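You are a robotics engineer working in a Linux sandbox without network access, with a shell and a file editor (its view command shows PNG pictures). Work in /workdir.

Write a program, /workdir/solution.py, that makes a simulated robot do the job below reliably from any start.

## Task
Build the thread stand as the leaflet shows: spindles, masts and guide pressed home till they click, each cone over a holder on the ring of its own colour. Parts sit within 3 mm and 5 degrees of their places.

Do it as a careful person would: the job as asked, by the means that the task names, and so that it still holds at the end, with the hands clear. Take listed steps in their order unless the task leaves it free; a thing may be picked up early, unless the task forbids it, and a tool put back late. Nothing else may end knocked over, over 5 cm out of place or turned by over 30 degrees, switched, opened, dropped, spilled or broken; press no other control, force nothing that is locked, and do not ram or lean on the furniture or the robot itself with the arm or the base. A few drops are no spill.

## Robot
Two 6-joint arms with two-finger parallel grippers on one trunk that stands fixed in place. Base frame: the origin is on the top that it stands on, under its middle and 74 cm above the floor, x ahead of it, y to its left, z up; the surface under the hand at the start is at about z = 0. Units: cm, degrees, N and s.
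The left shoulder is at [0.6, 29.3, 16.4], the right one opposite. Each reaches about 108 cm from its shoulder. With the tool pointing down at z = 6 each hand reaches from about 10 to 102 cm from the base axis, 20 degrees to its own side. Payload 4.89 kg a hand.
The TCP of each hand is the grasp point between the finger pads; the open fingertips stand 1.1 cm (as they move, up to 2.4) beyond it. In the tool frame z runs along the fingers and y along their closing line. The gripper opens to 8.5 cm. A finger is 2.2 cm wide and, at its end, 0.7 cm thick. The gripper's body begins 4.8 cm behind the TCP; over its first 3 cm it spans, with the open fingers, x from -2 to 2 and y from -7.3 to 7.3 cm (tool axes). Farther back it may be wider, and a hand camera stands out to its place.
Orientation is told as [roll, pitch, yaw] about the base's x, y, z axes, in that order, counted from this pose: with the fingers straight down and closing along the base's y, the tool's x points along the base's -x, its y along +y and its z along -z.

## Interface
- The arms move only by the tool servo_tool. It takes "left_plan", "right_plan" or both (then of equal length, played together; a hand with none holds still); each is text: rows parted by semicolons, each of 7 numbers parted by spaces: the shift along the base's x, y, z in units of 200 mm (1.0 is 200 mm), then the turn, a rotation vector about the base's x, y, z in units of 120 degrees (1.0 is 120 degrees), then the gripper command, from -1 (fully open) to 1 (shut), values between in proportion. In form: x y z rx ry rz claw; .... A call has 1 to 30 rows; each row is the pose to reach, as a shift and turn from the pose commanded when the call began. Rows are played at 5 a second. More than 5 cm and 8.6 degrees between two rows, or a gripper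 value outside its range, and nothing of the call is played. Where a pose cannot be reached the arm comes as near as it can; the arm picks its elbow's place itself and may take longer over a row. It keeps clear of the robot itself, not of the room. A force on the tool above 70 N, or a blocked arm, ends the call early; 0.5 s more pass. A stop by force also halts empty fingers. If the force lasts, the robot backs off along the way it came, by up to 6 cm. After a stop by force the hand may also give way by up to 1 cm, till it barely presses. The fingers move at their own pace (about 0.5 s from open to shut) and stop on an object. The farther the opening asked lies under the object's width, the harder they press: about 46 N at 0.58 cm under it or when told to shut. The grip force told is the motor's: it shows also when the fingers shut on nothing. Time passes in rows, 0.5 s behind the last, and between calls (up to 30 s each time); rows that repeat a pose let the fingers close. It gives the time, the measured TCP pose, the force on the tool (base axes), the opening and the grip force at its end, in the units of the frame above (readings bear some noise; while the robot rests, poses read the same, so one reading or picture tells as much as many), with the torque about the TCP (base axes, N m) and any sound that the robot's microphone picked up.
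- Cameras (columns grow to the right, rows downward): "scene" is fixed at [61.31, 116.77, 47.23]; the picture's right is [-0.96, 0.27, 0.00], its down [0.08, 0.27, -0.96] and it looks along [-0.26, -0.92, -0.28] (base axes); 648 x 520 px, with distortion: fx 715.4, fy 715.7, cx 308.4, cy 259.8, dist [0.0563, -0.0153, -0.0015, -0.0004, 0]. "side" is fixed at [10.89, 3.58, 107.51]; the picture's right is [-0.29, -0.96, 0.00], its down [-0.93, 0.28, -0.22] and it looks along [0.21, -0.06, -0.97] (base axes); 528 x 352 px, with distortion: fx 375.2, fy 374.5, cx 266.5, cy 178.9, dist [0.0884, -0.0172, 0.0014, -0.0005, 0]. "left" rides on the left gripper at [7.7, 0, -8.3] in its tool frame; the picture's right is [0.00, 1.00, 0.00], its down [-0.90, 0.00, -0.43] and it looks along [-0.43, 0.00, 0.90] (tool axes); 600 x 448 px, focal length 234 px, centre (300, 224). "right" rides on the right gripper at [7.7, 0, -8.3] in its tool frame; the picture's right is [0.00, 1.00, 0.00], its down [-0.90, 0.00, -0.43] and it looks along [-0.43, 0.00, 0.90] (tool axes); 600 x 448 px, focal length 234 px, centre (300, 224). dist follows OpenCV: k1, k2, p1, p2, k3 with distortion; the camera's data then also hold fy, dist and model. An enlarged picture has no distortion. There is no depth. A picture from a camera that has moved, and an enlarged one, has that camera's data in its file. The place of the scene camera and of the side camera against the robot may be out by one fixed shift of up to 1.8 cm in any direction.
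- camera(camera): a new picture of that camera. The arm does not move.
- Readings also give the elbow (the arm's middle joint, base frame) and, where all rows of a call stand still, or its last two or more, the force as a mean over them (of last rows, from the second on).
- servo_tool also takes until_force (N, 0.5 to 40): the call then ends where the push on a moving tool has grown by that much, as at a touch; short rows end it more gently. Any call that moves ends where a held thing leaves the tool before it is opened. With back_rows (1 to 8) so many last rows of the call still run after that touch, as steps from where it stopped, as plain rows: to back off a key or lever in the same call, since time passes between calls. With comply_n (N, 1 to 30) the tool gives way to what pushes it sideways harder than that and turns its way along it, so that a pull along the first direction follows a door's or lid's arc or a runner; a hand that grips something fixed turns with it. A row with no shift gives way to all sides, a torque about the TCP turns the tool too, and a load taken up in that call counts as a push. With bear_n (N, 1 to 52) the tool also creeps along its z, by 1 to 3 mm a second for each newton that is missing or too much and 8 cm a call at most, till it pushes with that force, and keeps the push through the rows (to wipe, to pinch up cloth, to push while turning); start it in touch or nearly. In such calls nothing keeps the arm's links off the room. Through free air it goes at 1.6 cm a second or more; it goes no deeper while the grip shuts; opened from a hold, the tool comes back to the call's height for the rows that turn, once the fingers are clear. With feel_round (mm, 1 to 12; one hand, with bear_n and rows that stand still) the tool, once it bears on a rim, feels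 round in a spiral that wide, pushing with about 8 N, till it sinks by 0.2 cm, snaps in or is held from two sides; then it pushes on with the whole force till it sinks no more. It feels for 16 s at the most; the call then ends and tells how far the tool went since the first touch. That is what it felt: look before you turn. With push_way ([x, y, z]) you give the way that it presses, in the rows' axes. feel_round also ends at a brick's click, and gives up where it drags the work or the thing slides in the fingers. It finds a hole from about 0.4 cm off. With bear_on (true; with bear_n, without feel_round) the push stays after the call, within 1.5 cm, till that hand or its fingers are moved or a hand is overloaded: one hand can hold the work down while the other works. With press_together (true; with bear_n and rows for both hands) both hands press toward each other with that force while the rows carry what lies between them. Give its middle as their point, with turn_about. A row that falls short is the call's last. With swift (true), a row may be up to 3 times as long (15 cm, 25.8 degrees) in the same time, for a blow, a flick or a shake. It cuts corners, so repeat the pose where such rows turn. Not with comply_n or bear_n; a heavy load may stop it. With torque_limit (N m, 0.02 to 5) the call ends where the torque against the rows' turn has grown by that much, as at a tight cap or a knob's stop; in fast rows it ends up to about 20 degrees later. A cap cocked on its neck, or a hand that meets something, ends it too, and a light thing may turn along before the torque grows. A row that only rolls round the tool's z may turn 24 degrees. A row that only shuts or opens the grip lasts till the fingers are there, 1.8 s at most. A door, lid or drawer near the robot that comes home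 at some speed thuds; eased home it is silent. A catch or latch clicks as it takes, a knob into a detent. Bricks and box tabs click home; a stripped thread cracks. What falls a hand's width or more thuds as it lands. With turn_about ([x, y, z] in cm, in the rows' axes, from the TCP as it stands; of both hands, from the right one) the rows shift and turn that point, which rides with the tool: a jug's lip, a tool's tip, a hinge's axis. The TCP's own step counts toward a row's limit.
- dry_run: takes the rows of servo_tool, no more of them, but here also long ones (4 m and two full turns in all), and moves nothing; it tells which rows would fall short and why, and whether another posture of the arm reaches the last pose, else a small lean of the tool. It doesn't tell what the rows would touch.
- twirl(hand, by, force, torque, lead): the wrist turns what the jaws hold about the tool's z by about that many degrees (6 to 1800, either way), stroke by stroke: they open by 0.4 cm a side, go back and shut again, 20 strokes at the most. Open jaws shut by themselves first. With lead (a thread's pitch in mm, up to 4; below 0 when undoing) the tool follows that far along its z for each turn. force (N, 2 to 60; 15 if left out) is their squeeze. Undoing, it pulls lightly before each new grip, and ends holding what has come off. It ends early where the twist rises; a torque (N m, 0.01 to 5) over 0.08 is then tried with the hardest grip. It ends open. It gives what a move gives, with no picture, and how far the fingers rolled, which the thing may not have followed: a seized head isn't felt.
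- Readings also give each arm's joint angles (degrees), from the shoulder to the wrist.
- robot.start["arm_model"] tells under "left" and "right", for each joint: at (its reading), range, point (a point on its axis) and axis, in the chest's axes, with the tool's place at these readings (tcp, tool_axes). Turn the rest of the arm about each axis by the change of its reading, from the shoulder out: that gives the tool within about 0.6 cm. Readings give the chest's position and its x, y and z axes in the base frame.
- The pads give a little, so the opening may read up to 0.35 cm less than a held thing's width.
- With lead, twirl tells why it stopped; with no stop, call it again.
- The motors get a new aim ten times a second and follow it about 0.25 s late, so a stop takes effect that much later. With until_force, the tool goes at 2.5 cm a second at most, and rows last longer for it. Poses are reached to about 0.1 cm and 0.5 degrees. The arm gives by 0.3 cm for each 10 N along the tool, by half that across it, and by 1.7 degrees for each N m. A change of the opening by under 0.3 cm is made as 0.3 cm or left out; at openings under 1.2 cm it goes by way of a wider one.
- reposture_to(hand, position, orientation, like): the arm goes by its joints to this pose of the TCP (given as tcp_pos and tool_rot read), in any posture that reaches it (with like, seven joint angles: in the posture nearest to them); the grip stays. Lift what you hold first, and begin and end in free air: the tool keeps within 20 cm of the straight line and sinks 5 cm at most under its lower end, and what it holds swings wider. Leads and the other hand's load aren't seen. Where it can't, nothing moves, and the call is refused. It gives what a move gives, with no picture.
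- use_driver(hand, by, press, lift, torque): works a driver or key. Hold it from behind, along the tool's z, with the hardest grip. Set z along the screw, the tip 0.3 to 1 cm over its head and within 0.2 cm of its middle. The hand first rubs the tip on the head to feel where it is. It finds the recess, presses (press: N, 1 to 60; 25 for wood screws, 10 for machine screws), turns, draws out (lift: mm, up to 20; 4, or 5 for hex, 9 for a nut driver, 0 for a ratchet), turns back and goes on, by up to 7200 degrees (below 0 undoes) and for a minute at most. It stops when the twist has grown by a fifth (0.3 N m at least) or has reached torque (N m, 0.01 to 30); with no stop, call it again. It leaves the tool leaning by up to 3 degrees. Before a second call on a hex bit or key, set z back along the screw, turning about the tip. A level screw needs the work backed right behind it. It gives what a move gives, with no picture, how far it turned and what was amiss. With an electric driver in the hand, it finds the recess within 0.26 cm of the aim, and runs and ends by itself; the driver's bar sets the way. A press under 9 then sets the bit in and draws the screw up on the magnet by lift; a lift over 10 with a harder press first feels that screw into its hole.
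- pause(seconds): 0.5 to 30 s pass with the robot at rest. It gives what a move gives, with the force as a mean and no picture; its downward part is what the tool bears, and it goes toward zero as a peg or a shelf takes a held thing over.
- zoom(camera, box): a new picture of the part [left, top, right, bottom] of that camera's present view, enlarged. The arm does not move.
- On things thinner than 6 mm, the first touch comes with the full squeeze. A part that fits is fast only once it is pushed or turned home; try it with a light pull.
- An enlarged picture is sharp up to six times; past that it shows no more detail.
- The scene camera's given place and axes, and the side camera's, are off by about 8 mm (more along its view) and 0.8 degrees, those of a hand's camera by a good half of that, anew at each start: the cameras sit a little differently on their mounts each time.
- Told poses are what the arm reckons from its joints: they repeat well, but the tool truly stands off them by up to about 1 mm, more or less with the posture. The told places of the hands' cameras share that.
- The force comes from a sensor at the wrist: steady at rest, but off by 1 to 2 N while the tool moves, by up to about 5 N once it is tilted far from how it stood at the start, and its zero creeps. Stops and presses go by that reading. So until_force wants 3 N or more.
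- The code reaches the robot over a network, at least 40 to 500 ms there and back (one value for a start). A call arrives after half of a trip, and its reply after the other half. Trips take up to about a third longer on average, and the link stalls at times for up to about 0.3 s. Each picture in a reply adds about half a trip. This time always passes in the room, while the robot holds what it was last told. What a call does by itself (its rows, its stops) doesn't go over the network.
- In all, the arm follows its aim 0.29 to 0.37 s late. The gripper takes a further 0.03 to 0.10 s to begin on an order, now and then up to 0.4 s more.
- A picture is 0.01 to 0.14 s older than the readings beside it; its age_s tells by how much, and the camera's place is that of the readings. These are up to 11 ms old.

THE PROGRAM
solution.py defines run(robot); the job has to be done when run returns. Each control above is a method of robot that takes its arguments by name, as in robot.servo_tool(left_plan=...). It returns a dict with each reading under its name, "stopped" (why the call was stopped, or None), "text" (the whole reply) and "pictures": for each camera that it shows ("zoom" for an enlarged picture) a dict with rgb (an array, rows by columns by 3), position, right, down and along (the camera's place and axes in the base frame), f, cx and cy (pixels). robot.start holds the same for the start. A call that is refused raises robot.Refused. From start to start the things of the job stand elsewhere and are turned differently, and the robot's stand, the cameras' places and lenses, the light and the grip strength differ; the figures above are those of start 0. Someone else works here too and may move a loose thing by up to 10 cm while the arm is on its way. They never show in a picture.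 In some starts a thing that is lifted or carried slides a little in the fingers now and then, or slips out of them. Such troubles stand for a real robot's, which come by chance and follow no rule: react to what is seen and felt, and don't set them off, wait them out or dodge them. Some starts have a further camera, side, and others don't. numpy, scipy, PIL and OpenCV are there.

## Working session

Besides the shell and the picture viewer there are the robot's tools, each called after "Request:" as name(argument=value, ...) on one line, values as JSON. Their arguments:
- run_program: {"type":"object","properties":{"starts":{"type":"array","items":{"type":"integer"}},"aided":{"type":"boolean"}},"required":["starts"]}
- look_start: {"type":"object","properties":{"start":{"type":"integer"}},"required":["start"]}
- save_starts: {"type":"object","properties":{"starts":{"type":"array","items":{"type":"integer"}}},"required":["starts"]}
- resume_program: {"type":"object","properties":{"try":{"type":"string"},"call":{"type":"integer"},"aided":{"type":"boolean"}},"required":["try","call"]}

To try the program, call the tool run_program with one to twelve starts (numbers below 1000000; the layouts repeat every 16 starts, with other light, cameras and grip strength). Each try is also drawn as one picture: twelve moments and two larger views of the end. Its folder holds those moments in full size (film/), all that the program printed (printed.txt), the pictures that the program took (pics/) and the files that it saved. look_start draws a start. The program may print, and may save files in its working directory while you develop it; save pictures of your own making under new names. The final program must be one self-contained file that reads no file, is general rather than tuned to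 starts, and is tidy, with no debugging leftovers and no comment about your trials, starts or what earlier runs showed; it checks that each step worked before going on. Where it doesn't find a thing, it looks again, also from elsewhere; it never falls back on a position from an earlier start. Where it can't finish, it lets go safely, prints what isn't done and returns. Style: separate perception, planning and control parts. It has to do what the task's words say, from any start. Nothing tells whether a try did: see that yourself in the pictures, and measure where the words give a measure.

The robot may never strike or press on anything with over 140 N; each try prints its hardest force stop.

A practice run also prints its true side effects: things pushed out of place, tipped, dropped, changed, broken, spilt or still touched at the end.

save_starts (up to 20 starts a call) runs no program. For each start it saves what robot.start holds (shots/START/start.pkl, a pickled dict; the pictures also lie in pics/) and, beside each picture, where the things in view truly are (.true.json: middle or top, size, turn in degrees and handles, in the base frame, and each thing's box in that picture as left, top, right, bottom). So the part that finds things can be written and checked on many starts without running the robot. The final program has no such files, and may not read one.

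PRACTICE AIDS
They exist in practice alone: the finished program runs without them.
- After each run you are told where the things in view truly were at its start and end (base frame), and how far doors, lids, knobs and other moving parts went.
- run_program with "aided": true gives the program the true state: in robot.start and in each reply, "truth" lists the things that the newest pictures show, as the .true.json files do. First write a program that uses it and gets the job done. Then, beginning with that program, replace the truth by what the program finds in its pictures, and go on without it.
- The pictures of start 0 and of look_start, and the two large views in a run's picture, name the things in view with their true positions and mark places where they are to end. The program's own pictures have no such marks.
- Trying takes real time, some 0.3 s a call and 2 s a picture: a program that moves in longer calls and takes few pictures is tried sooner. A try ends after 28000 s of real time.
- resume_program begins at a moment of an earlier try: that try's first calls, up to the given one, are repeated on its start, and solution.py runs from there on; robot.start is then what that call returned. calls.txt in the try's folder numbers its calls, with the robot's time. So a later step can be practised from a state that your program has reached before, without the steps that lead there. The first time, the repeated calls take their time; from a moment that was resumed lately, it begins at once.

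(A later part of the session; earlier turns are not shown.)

```bash
cd /workdir; ls; ls dev runs; wc -l src/*; cat src/a_head.py src/b_models.py
```

```text
dev
pics
runs
shots
solution.py
src
src_v1
start0
dev:
a.png
b.png
c.png
debug_tail.py
dry.npy
ed.py
eng0.py
ev.py
g1.png
g2.png
g3.png
g4.png
g5.png
g_base.png
geo.py
geo2.py
geo3.py
lib0.py
mk.sh
mont.py
mt0.pkl
o1.txt
o2.txt
q1.py
q2.py
q3.py
q4.py
q5.py
q6.py
q7.py
s1.py
show.sh
t1.py
t2.py
t3.py
t4.py
tail_drop.py
tail_dry.py
tail_survey.py

runs:
002_start0
003_start0
004_start12
005_start14
006_start0
007_start11
007_start4
007_start6
007_start7
008_start0
008_start1
008_start2
008_start3
008_start4
008_start5
008_start6
008_start7
009_start0
009_start1
009_start2
010_start0
010_start1
010_start10
010_start13
010_start15
010_start3
010_start8
010_start9
   99 src/a_head.py
  301 src/b_models.py
  314 src/c_perception.py
  410 src/d_planning.py
  205 src/e_control.py
  334 src/f_job.py
 1663 total
"""Builds the thread stand in the leaflet's order.

Spindles, cone holders, thick mast, cones, thin mast, guide. Each part is found
with the hand cameras by fitting an edge model, taken by the arm that reaches it
best, measured again in the fingers, set on its seat and checked there.

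Lengths are in cm, angles in degrees, forces in N. A pose is a 4 x 4 matrix. A
part's own frame has its origin under its foot and z along its axis. A set of
balls is an array with rows (x, y, z, radius).
"""
from collections import Counter
from copy import copy
from dataclasses import dataclass, replace
from itertools import chain, product

import cv2
import numpy as np
from numpy.linalg import inv, norm
from scipy.spatial.distance import cdist
from scipy.spatial.transform import Rotation


# =============================================================================
# Geometry
# =============================================================================

AHEAD, LEFT, UP = np.eye(3)
TOOL_DOWN = np.diag([-1.0, 1.0, -1.0])
NO_BALLS = np.zeros((0, 4))


def unit(vectors):
    return vectors / np.maximum(norm(vectors, axis=-1, keepdims=True), 1e-9)


def turn(axis, degrees=1.0):
    """Rotation matrix for the rotation vector axis * degrees."""
    return cv2.Rodrigues(np.radians(degrees) * np.asarray(axis, float))[0]


def turn_vector(axes):
    return Rotation.from_matrix(axes).as_rotvec(degrees=True)


def angle_between(a, b):
    return np.degrees(np.arccos(np.clip(a @ b, -1.0, 1.0)))


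def make_pose(position=(0, 0, 0), axes=np.eye(3)):
    pose = np.eye(4)
    pose[:3, :3], pose[:3, 3] = axes, position
    return pose


def place(pose, points):
    return np.asarray(points) @ pose[:3, :3].T + pose[:3, 3]


def place_balls(pose, balls):
    return np.column_stack([place(pose, balls[:, :3]), balls[:, 3]])


def shifted(pose, shift):
    return make_pose(pose[:3, 3] + shift, pose[:3, :3])


def twisted(pose, twist, pivot):
    """The pose turned about a point by twist[3:] and shifted by twist[:3]."""
    axes = turn(twist[3:])
    return make_pose(pivot + twist[:3] - axes @ pivot, axes) @ pose


def twist_between(start, end, pivot):
    change = end @ inv(start)
    return np.concatenate([place(change, pivot) - pivot, turn_vector(change[:3, :3])])


def levelled(pose):
    """The pose set flat on the bench."""
    return make_pose(pose[:3, 3] * (1, 1, 0), turn(UP, np.degrees(np.arctan2(pose[1, 0], pose[0, 0]))))


def is_near(pose, other, shift, degrees):
    twist = twist_between(pose, other, pose[:3, 3])
    return norm(twist[:3]) < shift and norm(twist[3:]) < degrees


def ball_chain(start, end, radius, count):
    points = start + np.outer(np.arange(count) / (count - 1), np.subtract(end, start))
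    return np.column_stack([points, np.full(count, radius)])


def gap(balls, others):
    """Least free space between two sets of balls."""
    if not len(balls) or not len(others):
        return np.inf
    return (cdist(balls[:, :3], others[:, :3]) - balls[:, 3:] - others[:, 3]).min()


# =============================================================================
# What the things look like
# =============================================================================

HIDDEN, OUTLINE, CREASE = range(3)   # a rim shows never, in the outline, or whenever in view
COLOUR_HUES = {"red": (335, 374), "yellow": (30, 62), "green": (75, 165), "blue": (205, 255)}


def circle(radius, z, centre=(0, 0), count=40):
    angles = np.arange(count) * 2 * np.pi / count
    return np.column_stack([centre[0] + radius * np.cos(angles),
                            centre[1] + radius * np.sin(angles), np.full(count, z)])


def square(half, z, rounding):
    corner = circle(rounding, z, (half - rounding, half - rounding), 12)[:4]
    return np.vstack([corner @ turn(UP, 90 * k).T for k in range(4)])


class Shape:
    """Edge model of a rigid thing, made of convex solids and of lines on their end faces.

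    An edge sample holds a point, its tangent and the normals of the two faces that
    meet there. Its shade is 1 if the inner side is the darker one, 0 if either may be.
    """

    def __init__(self):
        self.samples = np.zeros((0, 4, 3))
        self.crease = np.zeros(0, bool)
        self.shade = np.zeros(0)
        self.solids = []
        self.corners = np.zeros((0, 3))

    def _add(self, samples, crease, shade):
        self.samples = np.concatenate([self.samples, samples])
        self.crease = np.concatenate([self.crease, np.broadcast_to(crease, len(samples))])
        self.shade = np.concatenate([self.shade, np.broadcast_to(shade, len(samples))])

    def _add_rim(self, loop, walls, cap, crease, shade, spacing):
        sides = np.roll(loop, -1, axis=0) - loop
        ends = np.cumsum(norm(sides, axis=1))
        along = np.arange(spacing / 2, ends[-1], spacing)
        index = np.searchsorted(ends, along)
        tangents = unit(sides[index])
        points = loop[index] + sides[index] - tangents * (ends[index] - along)[:, None]
        caps = np.broadcast_to(cap, points.shape)
        self._add(np.stack([points, tangents, walls[index], caps], axis=1), crease, shade)

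    def solid(self, low, high, rims=(OUTLINE, OUTLINE), shade=0, spacing=0.25):
        """Adds the convex solid between two loops."""
        walls = unit(np.cross(np.roll(low, -1, axis=0) - low, high - low))
        axis = unit(high.mean(axis=0) - low.mean(axis=0))
        for loop, cap, rim in ((low, -axis, rims[0]), (high, axis, rims[1])):
            if rim != HIDDEN:
                self._add_rim(loop, walls, cap, rim == CREASE, shade, spacing)
        count = round(norm(high[0] - low[0]) / spacing)
        for k in range(count):
            points = low + (high - low) * (k + 0.5) / count
            self._add(np.stack([points, unit(high - low), walls, np.roll(walls, 1, axis=0)], axis=1),
                      False, shade)
        self.solids.append((np.vstack([walls, axis, -axis]),
                            np.append((walls * low).sum(axis=1), [axis @ high[0], -axis @ low[0]])))
        self.corners = np.vstack([self.corners, low, high])
        return self

    def line(self, loop, shade=1, spacing=0.25, face=UP):
        """Adds a closed line on an end face: a printed ring or the mouth of a hole."""
        self._add_rim(loop, np.broadcast_to(face, loop.shape), face, True, shade * face[2], spacing)
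        return self

    def join(self, other, pose, with_edges=True):
        """Adds another shape that stands at this pose."""
        if with_edges:
            samples = other.samples @ pose[:3, :3].T
            samples[:, 0] += pose[:3, 3]
            self._add(samples, other.crease, other.shade)
        for normals, offsets in other.solids:
            normals = normals @ pose[:3, :3].T
            self.solids.append((normals, offsets + normals @ pose[:3, 3]))
        self.corners = np.vstack([self.corners, place(pose, other.corners)])
        return self

    def edges(self, eye):
        """Points, tangents, outward directions and shades of the edges that an eye sees."""
        facing = np.einsum("nfk,nk->nf", self.samples[:, 2:], eye - self.samples[:, 0]) > 0
        index = np.flatnonzero(np.where(self.crease, facing.any(axis=1), facing[:, 0] != facing[:, 1]))
        for normals, offsets in self.solids:
            start = self.samples[index, 0] + 0.01 * self.samples[index, 2:].sum(axis=1)
            slope = (eye - start) @ normals.T + 1e-12
            crossing = (offsets - start @ normals.T) / slope
            enters = np.where(slope < 0, crossing, 0).max(axis=1, initial=0)
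            leaves = np.where(slope > 0, crossing, 1).min(axis=1, initial=1)
            index = index[enters >= leaves]
        points, tangents, walls, caps = self.samples[index].transpose(1, 0, 2)
        outward = np.where(facing[index].all(axis=1)[:, None], caps, walls + caps)
        flat = (walls == caps).all(axis=1)
        outward[flat] = np.cross(tangents[flat], caps[flat])
        return points, tangents, outward, self.shade[index]


RING_CENTRES = np.array([[4.8, 4.8, 0], [-4.8, 4.8, 0], [-4.8, -4.8, 0], [4.8, -4.8, 0]])
PLATE_HALF, PLATE_TOP, MAT_TOP = 8.6, 1.4, 0.8


def base_shape():
    shape = Shape()
    for centre in RING_CENTRES:
        shape.line(circle(3.19, PLATE_TOP, centre), spacing=0.35)
        shape.solid(circle(1.0, PLATE_TOP, centre, 20), circle(1.0, 2.5, centre, 20), spacing=0.5)
    shape.solid(square(1.32, PLATE_TOP, 0.3), square(1.32, 3.5, 0.3), (HIDDEN, HIDDEN), spacing=9)
    shape.line(square(0.93, 3.6, 0.02), spacing=0.5)
    shape.corners = np.vstack([shape.corners, square(PLATE_HALF, 0, 2.0)])
    return shape


def spindle_shape():
    return (Shape()
            .solid(circle(0.3, 0), circle(0.4, 0.12), spacing=0.08)
            .solid(circle(0.4, 0.12), circle(0.4, 6.6), (HIDDEN, HIDDEN))
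            .solid(circle(0.402, 6.6), circle(0.402, 7.0), (CREASE, CREASE), 1, 0.07)
            .solid(circle(0.4, 7.0), circle(0.4, 8.05), (HIDDEN, HIDDEN), spacing=0.15)
            .solid(circle(0.4, 8.05), circle(0.31, 8.2), (HIDDEN, CREASE), spacing=0.09))


def holder_shape():
    return (Shape().solid(circle(1.8, 0), circle(1.3, 3.6), shade=1, spacing=0.15)
            .line(circle(1.3, 3.6), shade=0, spacing=0.4)
            .line(circle(0.46, 3.6), shade=0, spacing=0.08)
            .line(circle(0.6, 0), shade=0, spacing=0.1, face=-UP))


def thick_mast_shape():
    return (Shape()
            .solid(square(0.7, 0, 0.05), square(0.8, 0.12, 0.1), spacing=0.1)
            .solid(square(0.8, 0.12, 0.1), square(0.8, 10.0, 0.1), (HIDDEN, HIDDEN), spacing=0.3)
            .solid(square(1.075, 10.0, 0.17), square(1.075, 12.4, 0.17), shade=1, spacing=0.12)
            .line(square(0.75, 12.4, 0.02), spacing=0.25))


def thin_mast_shape():
    return (Shape()
            .solid(square(0.5, 0, 0.05), square(0.6, 0.12, 0.1), spacing=0.1)
            .solid(square(0.6, 0.12, 0.1), square(0.6, 9.8, 0.1), (HIDDEN, HIDDEN), spacing=0.3)
            .solid(square(0.8, 9.8, 0.2), square(0.8, 10.4, 0.2), (CREASE, CREASE), spacing=0.1)
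            .solid(square(0.4, 10.4, 0.08), square(0.4, 11.6, 0.08), (HIDDEN, HIDDEN), spacing=0.15)
            .solid(square(0.4, 11.6, 0.08), square(0.3, 11.8, 0.05), spacing=0.12))


def cone_shape():
    return (Shape()
            .solid(circle(2.8, 0), circle(2.8, 0.25))
            .solid(circle(2.7, 0.65), circle(1.9, 8.86))
            .solid(circle(1.9, 8.86), circle(1.3, 9.0), (HIDDEN, HIDDEN), spacing=9)
            .solid(circle(1.25, 9.0), circle(1.07, 10.2), (CREASE, OUTLINE), spacing=0.15)
            .line(circle(0.83, 10.2), spacing=0.15))


def guide_shape():
    shape = (Shape()
             .solid(square(1.2, 0, 0.3), square(1.2, 2.92, 0.3), spacing=0.15)
             .solid(square(1.2, 2.92, 0.3), square(1.02, 3.14, 0.2), (HIDDEN, OUTLINE), spacing=0.15))
    for centre in RING_CENTRES:
        shape.solid(circle(0.58, 1.02, centre, 16), circle(0.58, 1.24, centre, 16), (HIDDEN, CREASE),
                    spacing=0.15)
        shape.line(circle(0.245, 1.24, centre, 16), shade=0, spacing=0.2)
        spoke = make_pose(1.12 * UP, np.column_stack([np.cross(UP, unit(centre)), UP, unit(centre)]))
        shape.solid(place(spoke, circle(0.13, 1.7, count=12)), place(spoke, circle(0.13, 6.2, count=12)),
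                    (HIDDEN, HIDDEN), spacing=0.6)
    return shape


def with_cup(shape, rim, height):
    return shape.solid(rim, rim + height * UP, (OUTLINE, CREASE), spacing=0.3)


def axis_balls(*heights_and_radii):
    return np.array([(0, 0, z, radius) for z, radius in heights_and_radii], float)


def stances(tilts, spins=(0,)):
    """Orientations with each (tilt, number of directions) and each spin about the own axis."""
    return [turn(UP, 360 * k / count) @ turn(LEFT, tilt) @ turn(UP, spin)
            for tilt, count in tilts for k in range(count) for spin in spins]


@dataclass(frozen=True, eq=False)
class Cue:
    """A spot by which a thing catches the eye, and how the thing may rest if it is there."""
    height: float          # of the spot, on the thing's axis
    stances: list
    slack: float           # how far off the spot's middle may be seen
    tone: tuple = None     # weights on log red, green and blue that make the spot bright
    radius: float = 0.0
    surround: float = 0.0
    in_cup: Shape = None   # its look together with the cup that it stands in
    floor: float = 0.5     # loose parts rest on the bench or on a thin mat


@dataclass(frozen=True, eq=False)
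class Kind:
    name: str
    shape: Shape
    balls: np.ndarray
    standing: Cue
    fallen: Cue = None
    is_round: bool = False
    grip: float = 0.0    # height on its axis down to which the fingertips reach
    width: float = 0.0   # between the pads
    gape: float = 0.0    # opening with which the fingers pass it
    mouth: float = 0.0   # height of its foot when it first can meet its seat
    home: float = 0.0    # height of its foot when it sits
    clicks: bool = False

    @property
    def length(self):
        return self.shape.corners[:, 2].max()

    @property
    def middle(self):
        return self.length / 2 * UP


DARK, WHITE, WOODEN = (-0.33, -0.33, -0.33), (-0.3, 0, 1.2), (1, 0, -1)
IN_CUP = [(0, 1), (4, 8), (8, 14), (12, 20)]

BASE = Kind(
    "base", base_shape(),
    np.array([(x, y, 0, PLATE_TOP) for x, y in product(np.linspace(-7.5, 7.5, 12), repeat=2)]
             + [(x, y, 1.5, 1.2) for x, y, _ in RING_CENTRES] + [(0, 0, 2.3, 1.8)]),
    Cue(PLATE_TOP, stances([(0, 1)], range(0, 90, 3)), 5.0, floor=0.0))
SPINDLE = Kind(
    "spindle", spindle_shape(), ball_chain(0.4 * UP, 7.8 * UP, 0.55, 12),
    Cue(0.8, stances(IN_CUP + [(16, 26)]), 0.5, WOODEN, 0.8, 2.2,
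        with_cup(spindle_shape(), circle(1.0, 0), 1.0), MAT_TOP),
    Cue(6.8, stances([(90, 90), (80, 72), (100, 72)]), 0.8, DARK, 0.2, 0.8),
    is_round=True, grip=4.8, width=0.8, gape=2.6, mouth=2.6, home=1.4, clicks=True)
HOLDER = Kind(
    "cone holder", holder_shape(), axis_balls((1.0, 2.0), (2.6, 1.6)),
    Cue(1.8, stances([(0, 1), (10, 6), (20, 12)]), 1.6, DARK, 1.3, 3.2),
    Cue(1.8, stances([(98, 36), (80, 24), (115, 24), (180, 1), (165, 8)]), 1.6, DARK, 1.3, 3.2),
    is_round=True, grip=1.3, width=3.2, gape=5.2, mouth=9.6, home=2.6)
THICK_MAST = Kind(
    "thick mast", thick_mast_shape(), np.vstack([ball_chain(0.9 * UP, 9 * UP, 1.15, 7), axis_balls((11.2, 1.7))]),
    Cue(0.8, stances(IN_CUP, range(0, 90, 18)), 1.1, WOODEN, 1.2, 2.8,
        with_cup(thick_mast_shape(), square(1.35, 0, 0.3), 1.5), MAT_TOP),
    Cue(11.2, stances([(88, 120), (78, 72), (98, 72)]), 1.2, DARK, 0.9, 2.6),
    grip=9.1, width=2.2, gape=4.0, mouth=3.6, home=1.4, clicks=True)
CONE = Kind(
    "cone", cone_shape(), axis_balls((1.3, 3.0), (3.5, 2.6), (5.7, 2.4), (7.8, 2.2), (9.2, 1.4)),
    Cue(4.4, stances([(0, 1), (6, 6), (12, 12), (18, 18)]), 1.8),
    Cue(4.4, stances([(95, 60), (84, 40), (106, 40)]), 1.8),
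    is_round=True, grip=5.3, width=4.4, gape=6.6, mouth=9.6, home=1.4)
THIN_MAST = Kind(
    "thin mast", thin_mast_shape(), np.vstack([ball_chain(0.7 * UP, 11.1 * UP, 0.9, 10), axis_balls((10.1, 1.15))]),
    Cue(0.8, stances(IN_CUP, range(0, 90, 18)), 1.0, WOODEN, 1.2, 2.8,
        with_cup(thin_mast_shape(), square(1.15, 0, 0.3), 1.5), MAT_TOP),
    Cue(10.1, stances([(89, 120), (79, 72), (99, 72)]), 1.0, WHITE, 0.5, 1.6),
    grip=7.8, width=1.6, gape=3.4, mouth=13.8, home=11.4, clicks=True)
GUIDE = Kind(
    "guide", guide_shape(),
    np.vstack([axis_balls((1.6, 1.9))]
              + [ball_chain(0.4 * centre + 1.1 * UP, centre + 1.1 * UP, 0.65, 5) for centre in RING_CENTRES]),
    Cue(2.4, stances([(0, 1), (14, 8)], range(0, 90, 4)), 1.2, WHITE, 0.9, 2.8),
    Cue(2.4, stances([(22, 12), (36, 16)], range(0, 90, 6)), 1.2, WHITE, 0.9, 2.8),
    grip=1.4, width=2.4, gape=4.2, mouth=23.2, home=21.8, clicks=True)

LEAFLET_ORDER = (SPINDLE, HOLDER, THICK_MAST, CONE, THIN_MAST, GUIDE)
SEARCH_ORDER = (SPINDLE, CONE, THICK_MAST, THIN_MAST, HOLDER, GUIDE)
ON_RINGS = (SPINDLE, HOLDER, CONE)


def seat_cue(kind):
    """How a part stands that has fallen into or over a seat of its kind."""
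    return Cue(0.0, stances([(0, 1), (5, 8)], [0] if kind.is_round else range(0, 90, 6)), 0.6, floor=kind.home)


@dataclass(eq=False)
class Part:
    """A thing and where it is."""
    kind: Kind
    pose: np.ndarray
    colour: str = None
    in_cup: Shape = None

    @property
    def middle(self):
        return place(self.pose, self.kind.middle)

    @property
    def tilt(self):
        return angle_between(self.pose[:3, 2], UP)

    @property
    def balls(self):
        return place_balls(self.pose, self.kind.balls)

    @property
    def corners(self):
        return place(self.pose, self.kind.shape.corners)
```

```bash
cd /workdir; cat src/c_perception.py
```

```text
# =============================================================================
# Perception
# =============================================================================

RECOGNISED, CONFIRMED, TRACED = 0.6, 0.45, 0.3   # levels of edge support
ARM_SCATTER = np.array([0.02, 0.02, 0.02, 0.06, 0.06, 0.06])   # of a told camera pose
MOUNT_SCATTER = np.array([0.5, 0.5, 0.7, 0.5, 0.5, 0.5])       # of a camera on its mount
RESTING = np.array([1.0, 1.0, 0.4, 8.0, 8.0, 8.0])             # doubt about a loose part
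FLAT = np.array([1.0, 1.0, 0.05, 0.1, 0.1, 5.0])               # doubt about the base
SIDE_VIEW_SCATTER = np.array([0.2, 0.2, 0.2, 0.2, 0.2, 0.2])   # of one hand's camera against the other's
MIDDLE_BOX = [150, 76, 450, 300]   # the part of a picture round what a hand looks at
MAP_STEP = 0.2
MAP_POINTS = np.stack(np.meshgrid(np.arange(-8, 66, MAP_STEP), np.arange(-72, 66, MAP_STEP), [2.0],
                                  indexing="ij"), axis=-1)[:, :, 0]


class View:
    """A picture of a hand camera, with the camera's pose corrected for its mount."""

    def __init__(self, picture, mount, blockers=NO_BALLS):
        self.rgb = np.ascontiguousarray(picture["rgb"], np.uint8)
        self.size = np.array(self.rgb.shape[1::-1])
        axes = np.column_stack([picture["right"], picture["down"], picture["along"]])
        self.told = make_pose(picture["position"], Rotation.from_matrix(axes).as_matrix())
        self.pose = self.told @ mount
        self.focal = picture["f"]
        self.centre = np.array([picture["cx"], picture["cy"]]) - 0.5
        self.blockers = blockers
        self._gradients = {}

    @property
    def eye(self):
        return self.pose[:3, 3]

    def depth(self, points):
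        return np.maximum((points - self.eye) @ self.pose[:3, 2], 1e-3)

    def project(self, points):
        across = (points - self.eye) @ self.pose[:3, :2]
        return self.centre + self.focal * across / self.depth(points)[..., None]

    def frames(self, points):
        pixels = self.project(points)
        return ((pixels > 2) & (pixels < self.size - 3)).all(axis=-1)

    def sees(self, points):
        """Which points lie in the picture and behind none of the blocking balls."""
        rays = points - self.eye
        balls = self.blockers[:, :3] - self.eye
        along = unit(rays) @ balls.T
        nearest = np.clip(along, 3.0, norm(rays, axis=1)[:, None])
        miss = (balls ** 2).sum(axis=1) - 2 * nearest * along + nearest ** 2
        return self.frames(points) & (miss > self.blockers[:, 3] ** 2).all(axis=1)

    def at_height(self, point, z):
        """The point at height z that lies on the same line of sight."""
        return self.eye + (point - self.eye) * (z - self.eye[2]) / (point[2] - self.eye[2])

    def box_round(self, points, margin):
        """The part of the picture, in its proportions, that holds these points and a margin."""
        pixels = np.clip(self.project(points), 0, self.size)
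        low, high = pixels.min(axis=0), pixels.max(axis=0)
        needed = high - low + 2 * margin * self.focal / self.depth(points).mean()
        size = self.size * np.clip((needed / self.size).max(), 1 / 6, 1)
        corner = np.clip((low + high - size) / 2, 0, self.size - size)
        return [round(value) for value in (*corner, *(corner + size))]

    def gradients(self, step):
        """Colour gradients along columns and rows at this pixel step, and their noise."""
        if step not in self._gradients:
            image = cv2.GaussianBlur(16 * np.sqrt(self.rgb + np.float32(4)), (0, 0), 0.5 + 0.5 * step)
            du, dv = (cv2.Sobel(image, -1, k, 1 - k, scale=step / 8) for k in (1, 0))
            self._gradients[step] = du, dv, np.median(norm(du[::5, ::5], axis=2))
        return self._gradients[step]

    def outline(self, shape, pose):
        """A shape's visible edges: points, pixels, outward normals in the picture, shades."""
        points, tangents, outward, shade = shape.edges(place(inv(pose), self.eye))
        pixels = self.project(place(pose, points))
        normals = unit(self.project(place(pose, points + 0.01 * tangents)) - pixels)[:, ::-1] * (1, -1)
        outward = self.project(place(pose, points + 0.01 * outward)) - pixels
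        normals[(normals * outward).sum(axis=1) < 0] *= -1
        return place(pose, points), pixels, normals, shade


def sample(image, pixels):
    return cv2.remap(image, pixels.astype(np.float32), None, cv2.INTER_LINEAR,
                     borderMode=cv2.BORDER_REPLICATE)


def nearest_edges(view, pixels, normals, shade, step):
    """Offset (in steps) along each normal to the most likely edge, and that edge's weight."""
    offsets = np.arange(-7, 8)
    *gradients, noise = view.gradients(step)
    du, dv = (sample(g, pixels[:, None] + step * offsets[:, None] * normals[:, None]) for g in gradients)
    nu, nv = normals.T[:, :, None, None]
    across = du * nu + dv * nv
    strength = norm(across, axis=2)
    floor = max(2.5 * noise, 0.5)
    usable = ((strength > floor) & (strength > 1.7 * norm(du * nv - dv * nu, axis=2))
              & (across.sum(axis=2) * shade[:, None] >= 0))
    before, here, after = strength[:, :-2], strength[:, 1:-1], strength[:, 2:]
    weights = (usable[:, 1:-1] & (here >= before) & (here > after)) * here / (here + 3 * floor)
    best = np.arange(len(pixels)), (weights * np.exp(-0.5 * (offsets[1:-1] / 4) ** 2)).argmax(axis=1)
    bend = np.minimum(before[best] - 2 * here[best] + after[best], -1e-6)
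    peak = np.clip(0.5 * (before[best] - after[best]) / bend, -0.5, 0.5)
    return offsets[1:-1][best[1]] + peak, weights[best]


def evidence(shape, pose, view, pivot, reach):
    """What one view says about a twist of the pose: normal equations and edge support.

    Edges are sought up to `reach` from where the pose puts them. The support is the
    share of the edges in view that the picture shows in their place.
    """
    points, pixels, normals, shade = view.outline(shape, pose)
    seen = view.sees(points)
    if seen.sum() < 12:
        return np.zeros((6, 6)), np.zeros(6), 0.0
    points, pixels, normals, shade = points[seen], pixels[seen], normals[seen], shade[seen]
    scale = view.focal / np.median(view.depth(points))
    step = 2 ** int(np.clip(round(np.log2(reach * scale / 6)), 0, 3))
    offsets, weights = nearest_edges(view, pixels, normals, shade, step)
    sideways = np.column_stack([view.focal * normals, -((pixels - view.centre) * normals).sum(axis=1)])
    by_shift = sideways @ view.pose[:3, :3].T / (step * view.depth(points)[:, None])
    jacobian = np.hstack([by_shift, np.radians(np.cross(points - pivot, by_shift))])
    tolerance = max(1.2, 0.02 * scale / step)
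    support = ((weights > 0) & (abs(offsets) < tolerance)).mean()
    spread = max(tolerance, np.median(abs(offsets[weights > 0]))) if weights.any() else tolerance
    weights = 0.3 * weights / (spread ** 2 + offsets ** 2)
    matrix, vector = (jacobian.T * weights) @ jacobian, (jacobian.T * weights) @ offsets
    soften = inv(np.eye(6) + matrix * ARM_SCATTER ** 2)
    return soften @ matrix, soften @ vector, support


def fit(shape, views, guess, doubt, reach=0.5, frame=None, start=None):
    """Pose of a shape that best explains the views, and its support in each of them.

    `doubt` tells how far the guess may be off along and about the axes of `frame`
    (by default the base axes, at the shape's middle).
    """
    if frame is None:
        frame = make_pose(place(guess, shape.corners.mean(axis=0)))
    pivot, axes = frame[:3, 3], np.kron(np.eye(2), frame[:3, :3])
    prior = axes @ np.diag(1 / np.square(doubt)) @ axes.T
    pose = guess if start is None else start
    for share in (1, 1, 1, 0.5, 0.5, 0.25, 0.25, 0.1, 0.1, 0.1):
        matrices, vectors, supports = zip(*(evidence(shape, pose, view, pivot, max(share * reach, 0.1))
                                            for view in views))
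        pull = sum(vectors) - prior @ twist_between(guess, pose, pivot)
        pose = twisted(pose, np.linalg.solve(sum(matrices) + prior, pull), pivot)
    return pose, supports


def edge_directions(view, shrink):
    """Per pixel of the shrunk picture: edge direction (as a double angle) and brightness slope."""
    image = cv2.resize(16 * np.sqrt(view.rgb + np.float32(4)), None, fx=shrink, fy=shrink,
                       interpolation=cv2.INTER_AREA)
    du, dv = (cv2.Sobel(image, -1, k, 1 - k, scale=1 / 8) for k in (1, 0))
    terms = np.dstack([(du * du - dv * dv).sum(axis=2), (2 * du * dv).sum(axis=2),
                       du.sum(axis=2) / 3 ** 0.5, dv.sum(axis=2) / 3 ** 0.5])
    energy = cv2.GaussianBlur((du * du + dv * dv).sum(axis=2), (0, 0), 1.2) + 12
    return cv2.GaussianBlur(terms, (0, 0), 0.8) / energy[..., None] ** np.float32([1, 1, 0.5, 0.5])


def match(shape, view, poses, slack, grain=0.12):
    """Slides each pose across the picture by up to `slack`; gives (score, pose), best first."""
    scale = view.focal / view.depth(place(poses[0], shape.corners.mean(axis=0)))
    shrink = min(1.0, 1 / (max(grain, slack / 20) * scale))
    span = int(np.ceil(slack * scale * shrink))
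    directions = np.pad(edge_directions(view, shrink), ((span + 1,) * 2, (span + 1,) * 2, (0, 0)))
    windows = np.lib.stride_tricks.sliding_window_view(directions, (2 * span + 1,) * 2, axis=(0, 1))
    results = []
    for pose in poses:
        points, pixels, normals, shade = view.outline(shape, pose)
        inside = view.frames(points)
        if inside.sum() < 12:
            continue
        (nu, nv), shade = normals[inside].T, 0.6 * shade[inside]
        wanted = np.column_stack([(1 - shade) * (nu * nu - nv * nv), (1 - shade) * 2 * nu * nv,
                                  shade * nu, shade * nv]).astype(np.float32)
        columns, rows = ((pixels[inside] + 0.5) * shrink).astype(int).T
        scores = np.tensordot(wanted, windows[rows + 1, columns + 1], 2) / len(points)
        row, column = np.unravel_index(scores.argmax(), scores.shape)
        shift = view.pose[:3, :2] @ (column - span, row - span) * view.depth(points).mean()
        results.append((scores.max(), shifted(pose, shift / (shrink * view.focal))))
    return sorted(results, key=lambda result: -result[0])


def track(shape, views, guess, doubt, frame=None):
    """Like `fit`, for a thing that may also have slid and turned by a few times the doubt."""
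    results = [fit(shape, views, guess, doubt, frame=frame)]
    if np.mean(results[0][1]) < RECOGNISED:
        centre = make_pose(place(guess, shape.corners.mean(axis=0))) if frame is None else frame
        turns = [k * angle * axis for angle, axis in zip(doubt[3:], centre[:3, :3].T)
                 for k in np.arange(-3, 3.5, 0.5)]
        poses = [twisted(guess, np.append(np.zeros(3), vector), centre[:3, 3]) for vector in turns]
        results += [fit(shape, views, guess, doubt, 0.3, frame, start)
                    for view in views for _, start in match(shape, view, poses, 1.5)[:2]]
    return max(results, key=lambda result: np.mean(result[1]) + 0.04 * (result is results[0]))


def locate_stand(shape, front, side, guess):
    """The stand's pose as the working hand sees it, and its supports; puts the side view in line with that."""
    pose, supports = track(shape, [side, front], levelled(guess), FLAT)
    pose = fit(shape, [front], pose, np.minimum(FLAT, SIDE_VIEW_SCATTER / 2), reach=0.2)[0]
    seen, (support,) = fit(shape, [side], pose, SIDE_VIEW_SCATTER, reach=0.3)
    side.pose = pose @ inv(seen) @ side.pose
    return pose, (support, *supports)


def resting_poses(kind, cue, view, spot):
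    """Poses in which a thing rests on the cue's floor with the cue in line with this spot."""
    poses = []
    for axes in cue.stances:
        anchor = cue.height * axes[:, 2]
        height = cue.floor + anchor[2] - (kind.shape.corners @ axes[2]).min()
        poses.append(make_pose(view.at_height(spot, height) - anchor, axes))
    return poses


def recognise(kind, cue, view, spot):
    """The best fit of this kind of thing to a spot in the view: pose and support.

    What is partly hidden gets less support, and a rod seen end on gets none.
    """
    shape, best = cue.in_cup or kind.shape, (None, 0.0)
    for _, pose in match(shape, view, resting_poses(kind, cue, view, spot), cue.slack)[:4]:
        middle = place(pose, kind.middle)
        rise = cue.floor - place(pose, kind.shape.corners)[:, 2].min()
        pose = shifted(pose, view.at_height(middle, middle[2] + rise) - middle)
        pose, (support,) = fit(shape, [view], pose, RESTING, reach=0.3)
        support *= min(1.0, view.sees(view.outline(shape, pose)[0]).mean() / 0.8)
        end_on = kind.standing.in_cup and angle_between(unit(view.eye - middle), pose[:3, 2]) < 12
        if support > best[1] and not end_on:
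            best = pose, support
    return best


def has_colour(rgb, colour):
    """Mask of the pixels that have the colour of that thread."""
    hue, saturation, value = cv2.split(cv2.cvtColor(rgb.astype(np.float32), cv2.COLOR_RGB2HSV))
    low, high = COLOUR_HUES[colour]
    least = {"red": 0.5, "yellow": 0.7, "green": 0.25, "blue": 0.35}[colour]
    return ((hue - low) % 360 < high - low) & (saturation > least) & (value > 20)


def peaks(view, strength, least, apart):
    """Bench points in plain view at which a map has a peak, the strongest first."""
    size = 2 * round(apart / MAP_STEP) + 1
    is_peak = (strength >= cv2.dilate(strength, np.ones((size, size)))) & (strength > least)
    points = MAP_POINTS[is_peak][np.argsort(-strength[is_peak])]
    return points[view.sees(points)]


def blurred(image, sigma):
    return cv2.GaussianBlur(image.astype(np.float32), (0, 0), sigma / MAP_STEP)


def spots(view, kind, cue, colour=None):
    """Bench points in line with which the view may show such a thing."""
    inside = view.frames(MAP_POINTS)
    rgb = sample(view.rgb, np.clip(view.project(MAP_POINTS), -9, 9999))
    if kind is BASE:
        shares = [blurred(has_colour(rgb, name) & inside, 5.0) for name in COLOUR_HUES]
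        return peaks(view, np.log(np.array(shares) + 0.002).mean(axis=0), -5.0, 6.0)
    if kind is CONE:
        return peaks(view, blurred(has_colour(rgb, colour) & inside, 2.2), 0.2, 3.0)
    tone = blurred(np.log(rgb + np.float32(12)) @ np.float32(cue.tone), 0.55 * cue.radius)
    shifts = np.round(circle(cue.surround / MAP_STEP, 0, count=12)[:, :2]).astype(int)
    around = np.sort([np.roll(tone, shift, axis=(0, 1)) for shift in shifts], axis=0)
    return peaks(view, tone - around[7:11].mean(axis=0), 0.1, 0.7 * cue.surround)


def colour_at(view, points):
    """The thread colour that most of these points show, if any."""
    points = points[view.sees(points)]
    if not len(points):
        return None
    rgb = sample(view.rgb, view.project(points)[None])
    hue, saturation, _ = cv2.split(cv2.cvtColor(rgb.astype(np.float32), cv2.COLOR_RGB2HSV))
    shares = {name: (((hue - low) % 360 < high - low) & (saturation > 0.2)).mean()
              for name, (low, high) in COLOUR_HUES.items()}
    best = max(shares, key=shares.get)
    return best if shares[best] > 0.3 else None


def ring_colours(view, base_pose):
    return [colour_at(view, place(base_pose, circle(2.2, PLATE_TOP, centre))) for centre in RING_CENTRES]


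def calibrate(views, base_pose):
    """The camera's offset on its mount and the base's pose, from views of the bare base."""
    prior = np.diag(1 / np.square(np.concatenate([FLAT, MOUNT_SCATTER])))
    sightings = [inv(view.pose) @ fit(BASE.shape, [view], base_pose, RESTING, reach=1.2)[0] for view in views]
    flat = levelled(base_pose)
    pivot = flat[:3, 3]
    weights = [evidence(BASE.shape, view.pose @ seen, view, pivot, 0.1) for view, seen in zip(views, sightings)]
    state = np.zeros(12)
    for _ in range(4):
        base_pose, mount = twisted(flat, state[:6], pivot), make_pose(state[6:9], turn(state[9:]))
        matrix, vector = prior, -prior @ state
        for view, seen, (weight, _, support) in zip(views, sightings, weights):
            if support > 0.5:
                axes = view.told[:3, :3]
                by_mount = np.kron(np.eye(2), axes)
                by_mount[:3, 3:] = np.radians(np.cross(axes.T, pivot - view.eye).T)
                jacobian = np.hstack([np.eye(6), -by_mount])
                misfit = twist_between(base_pose, view.told @ mount @ seen, pivot)
                matrix, vector = matrix + jacobian.T @ weight @ jacobian, vector + jacobian.T @ weight @ misfit
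        state += np.linalg.solve(matrix, vector)
    return mount, base_pose, sum(support > 0.5 for _, _, support in weights)
```

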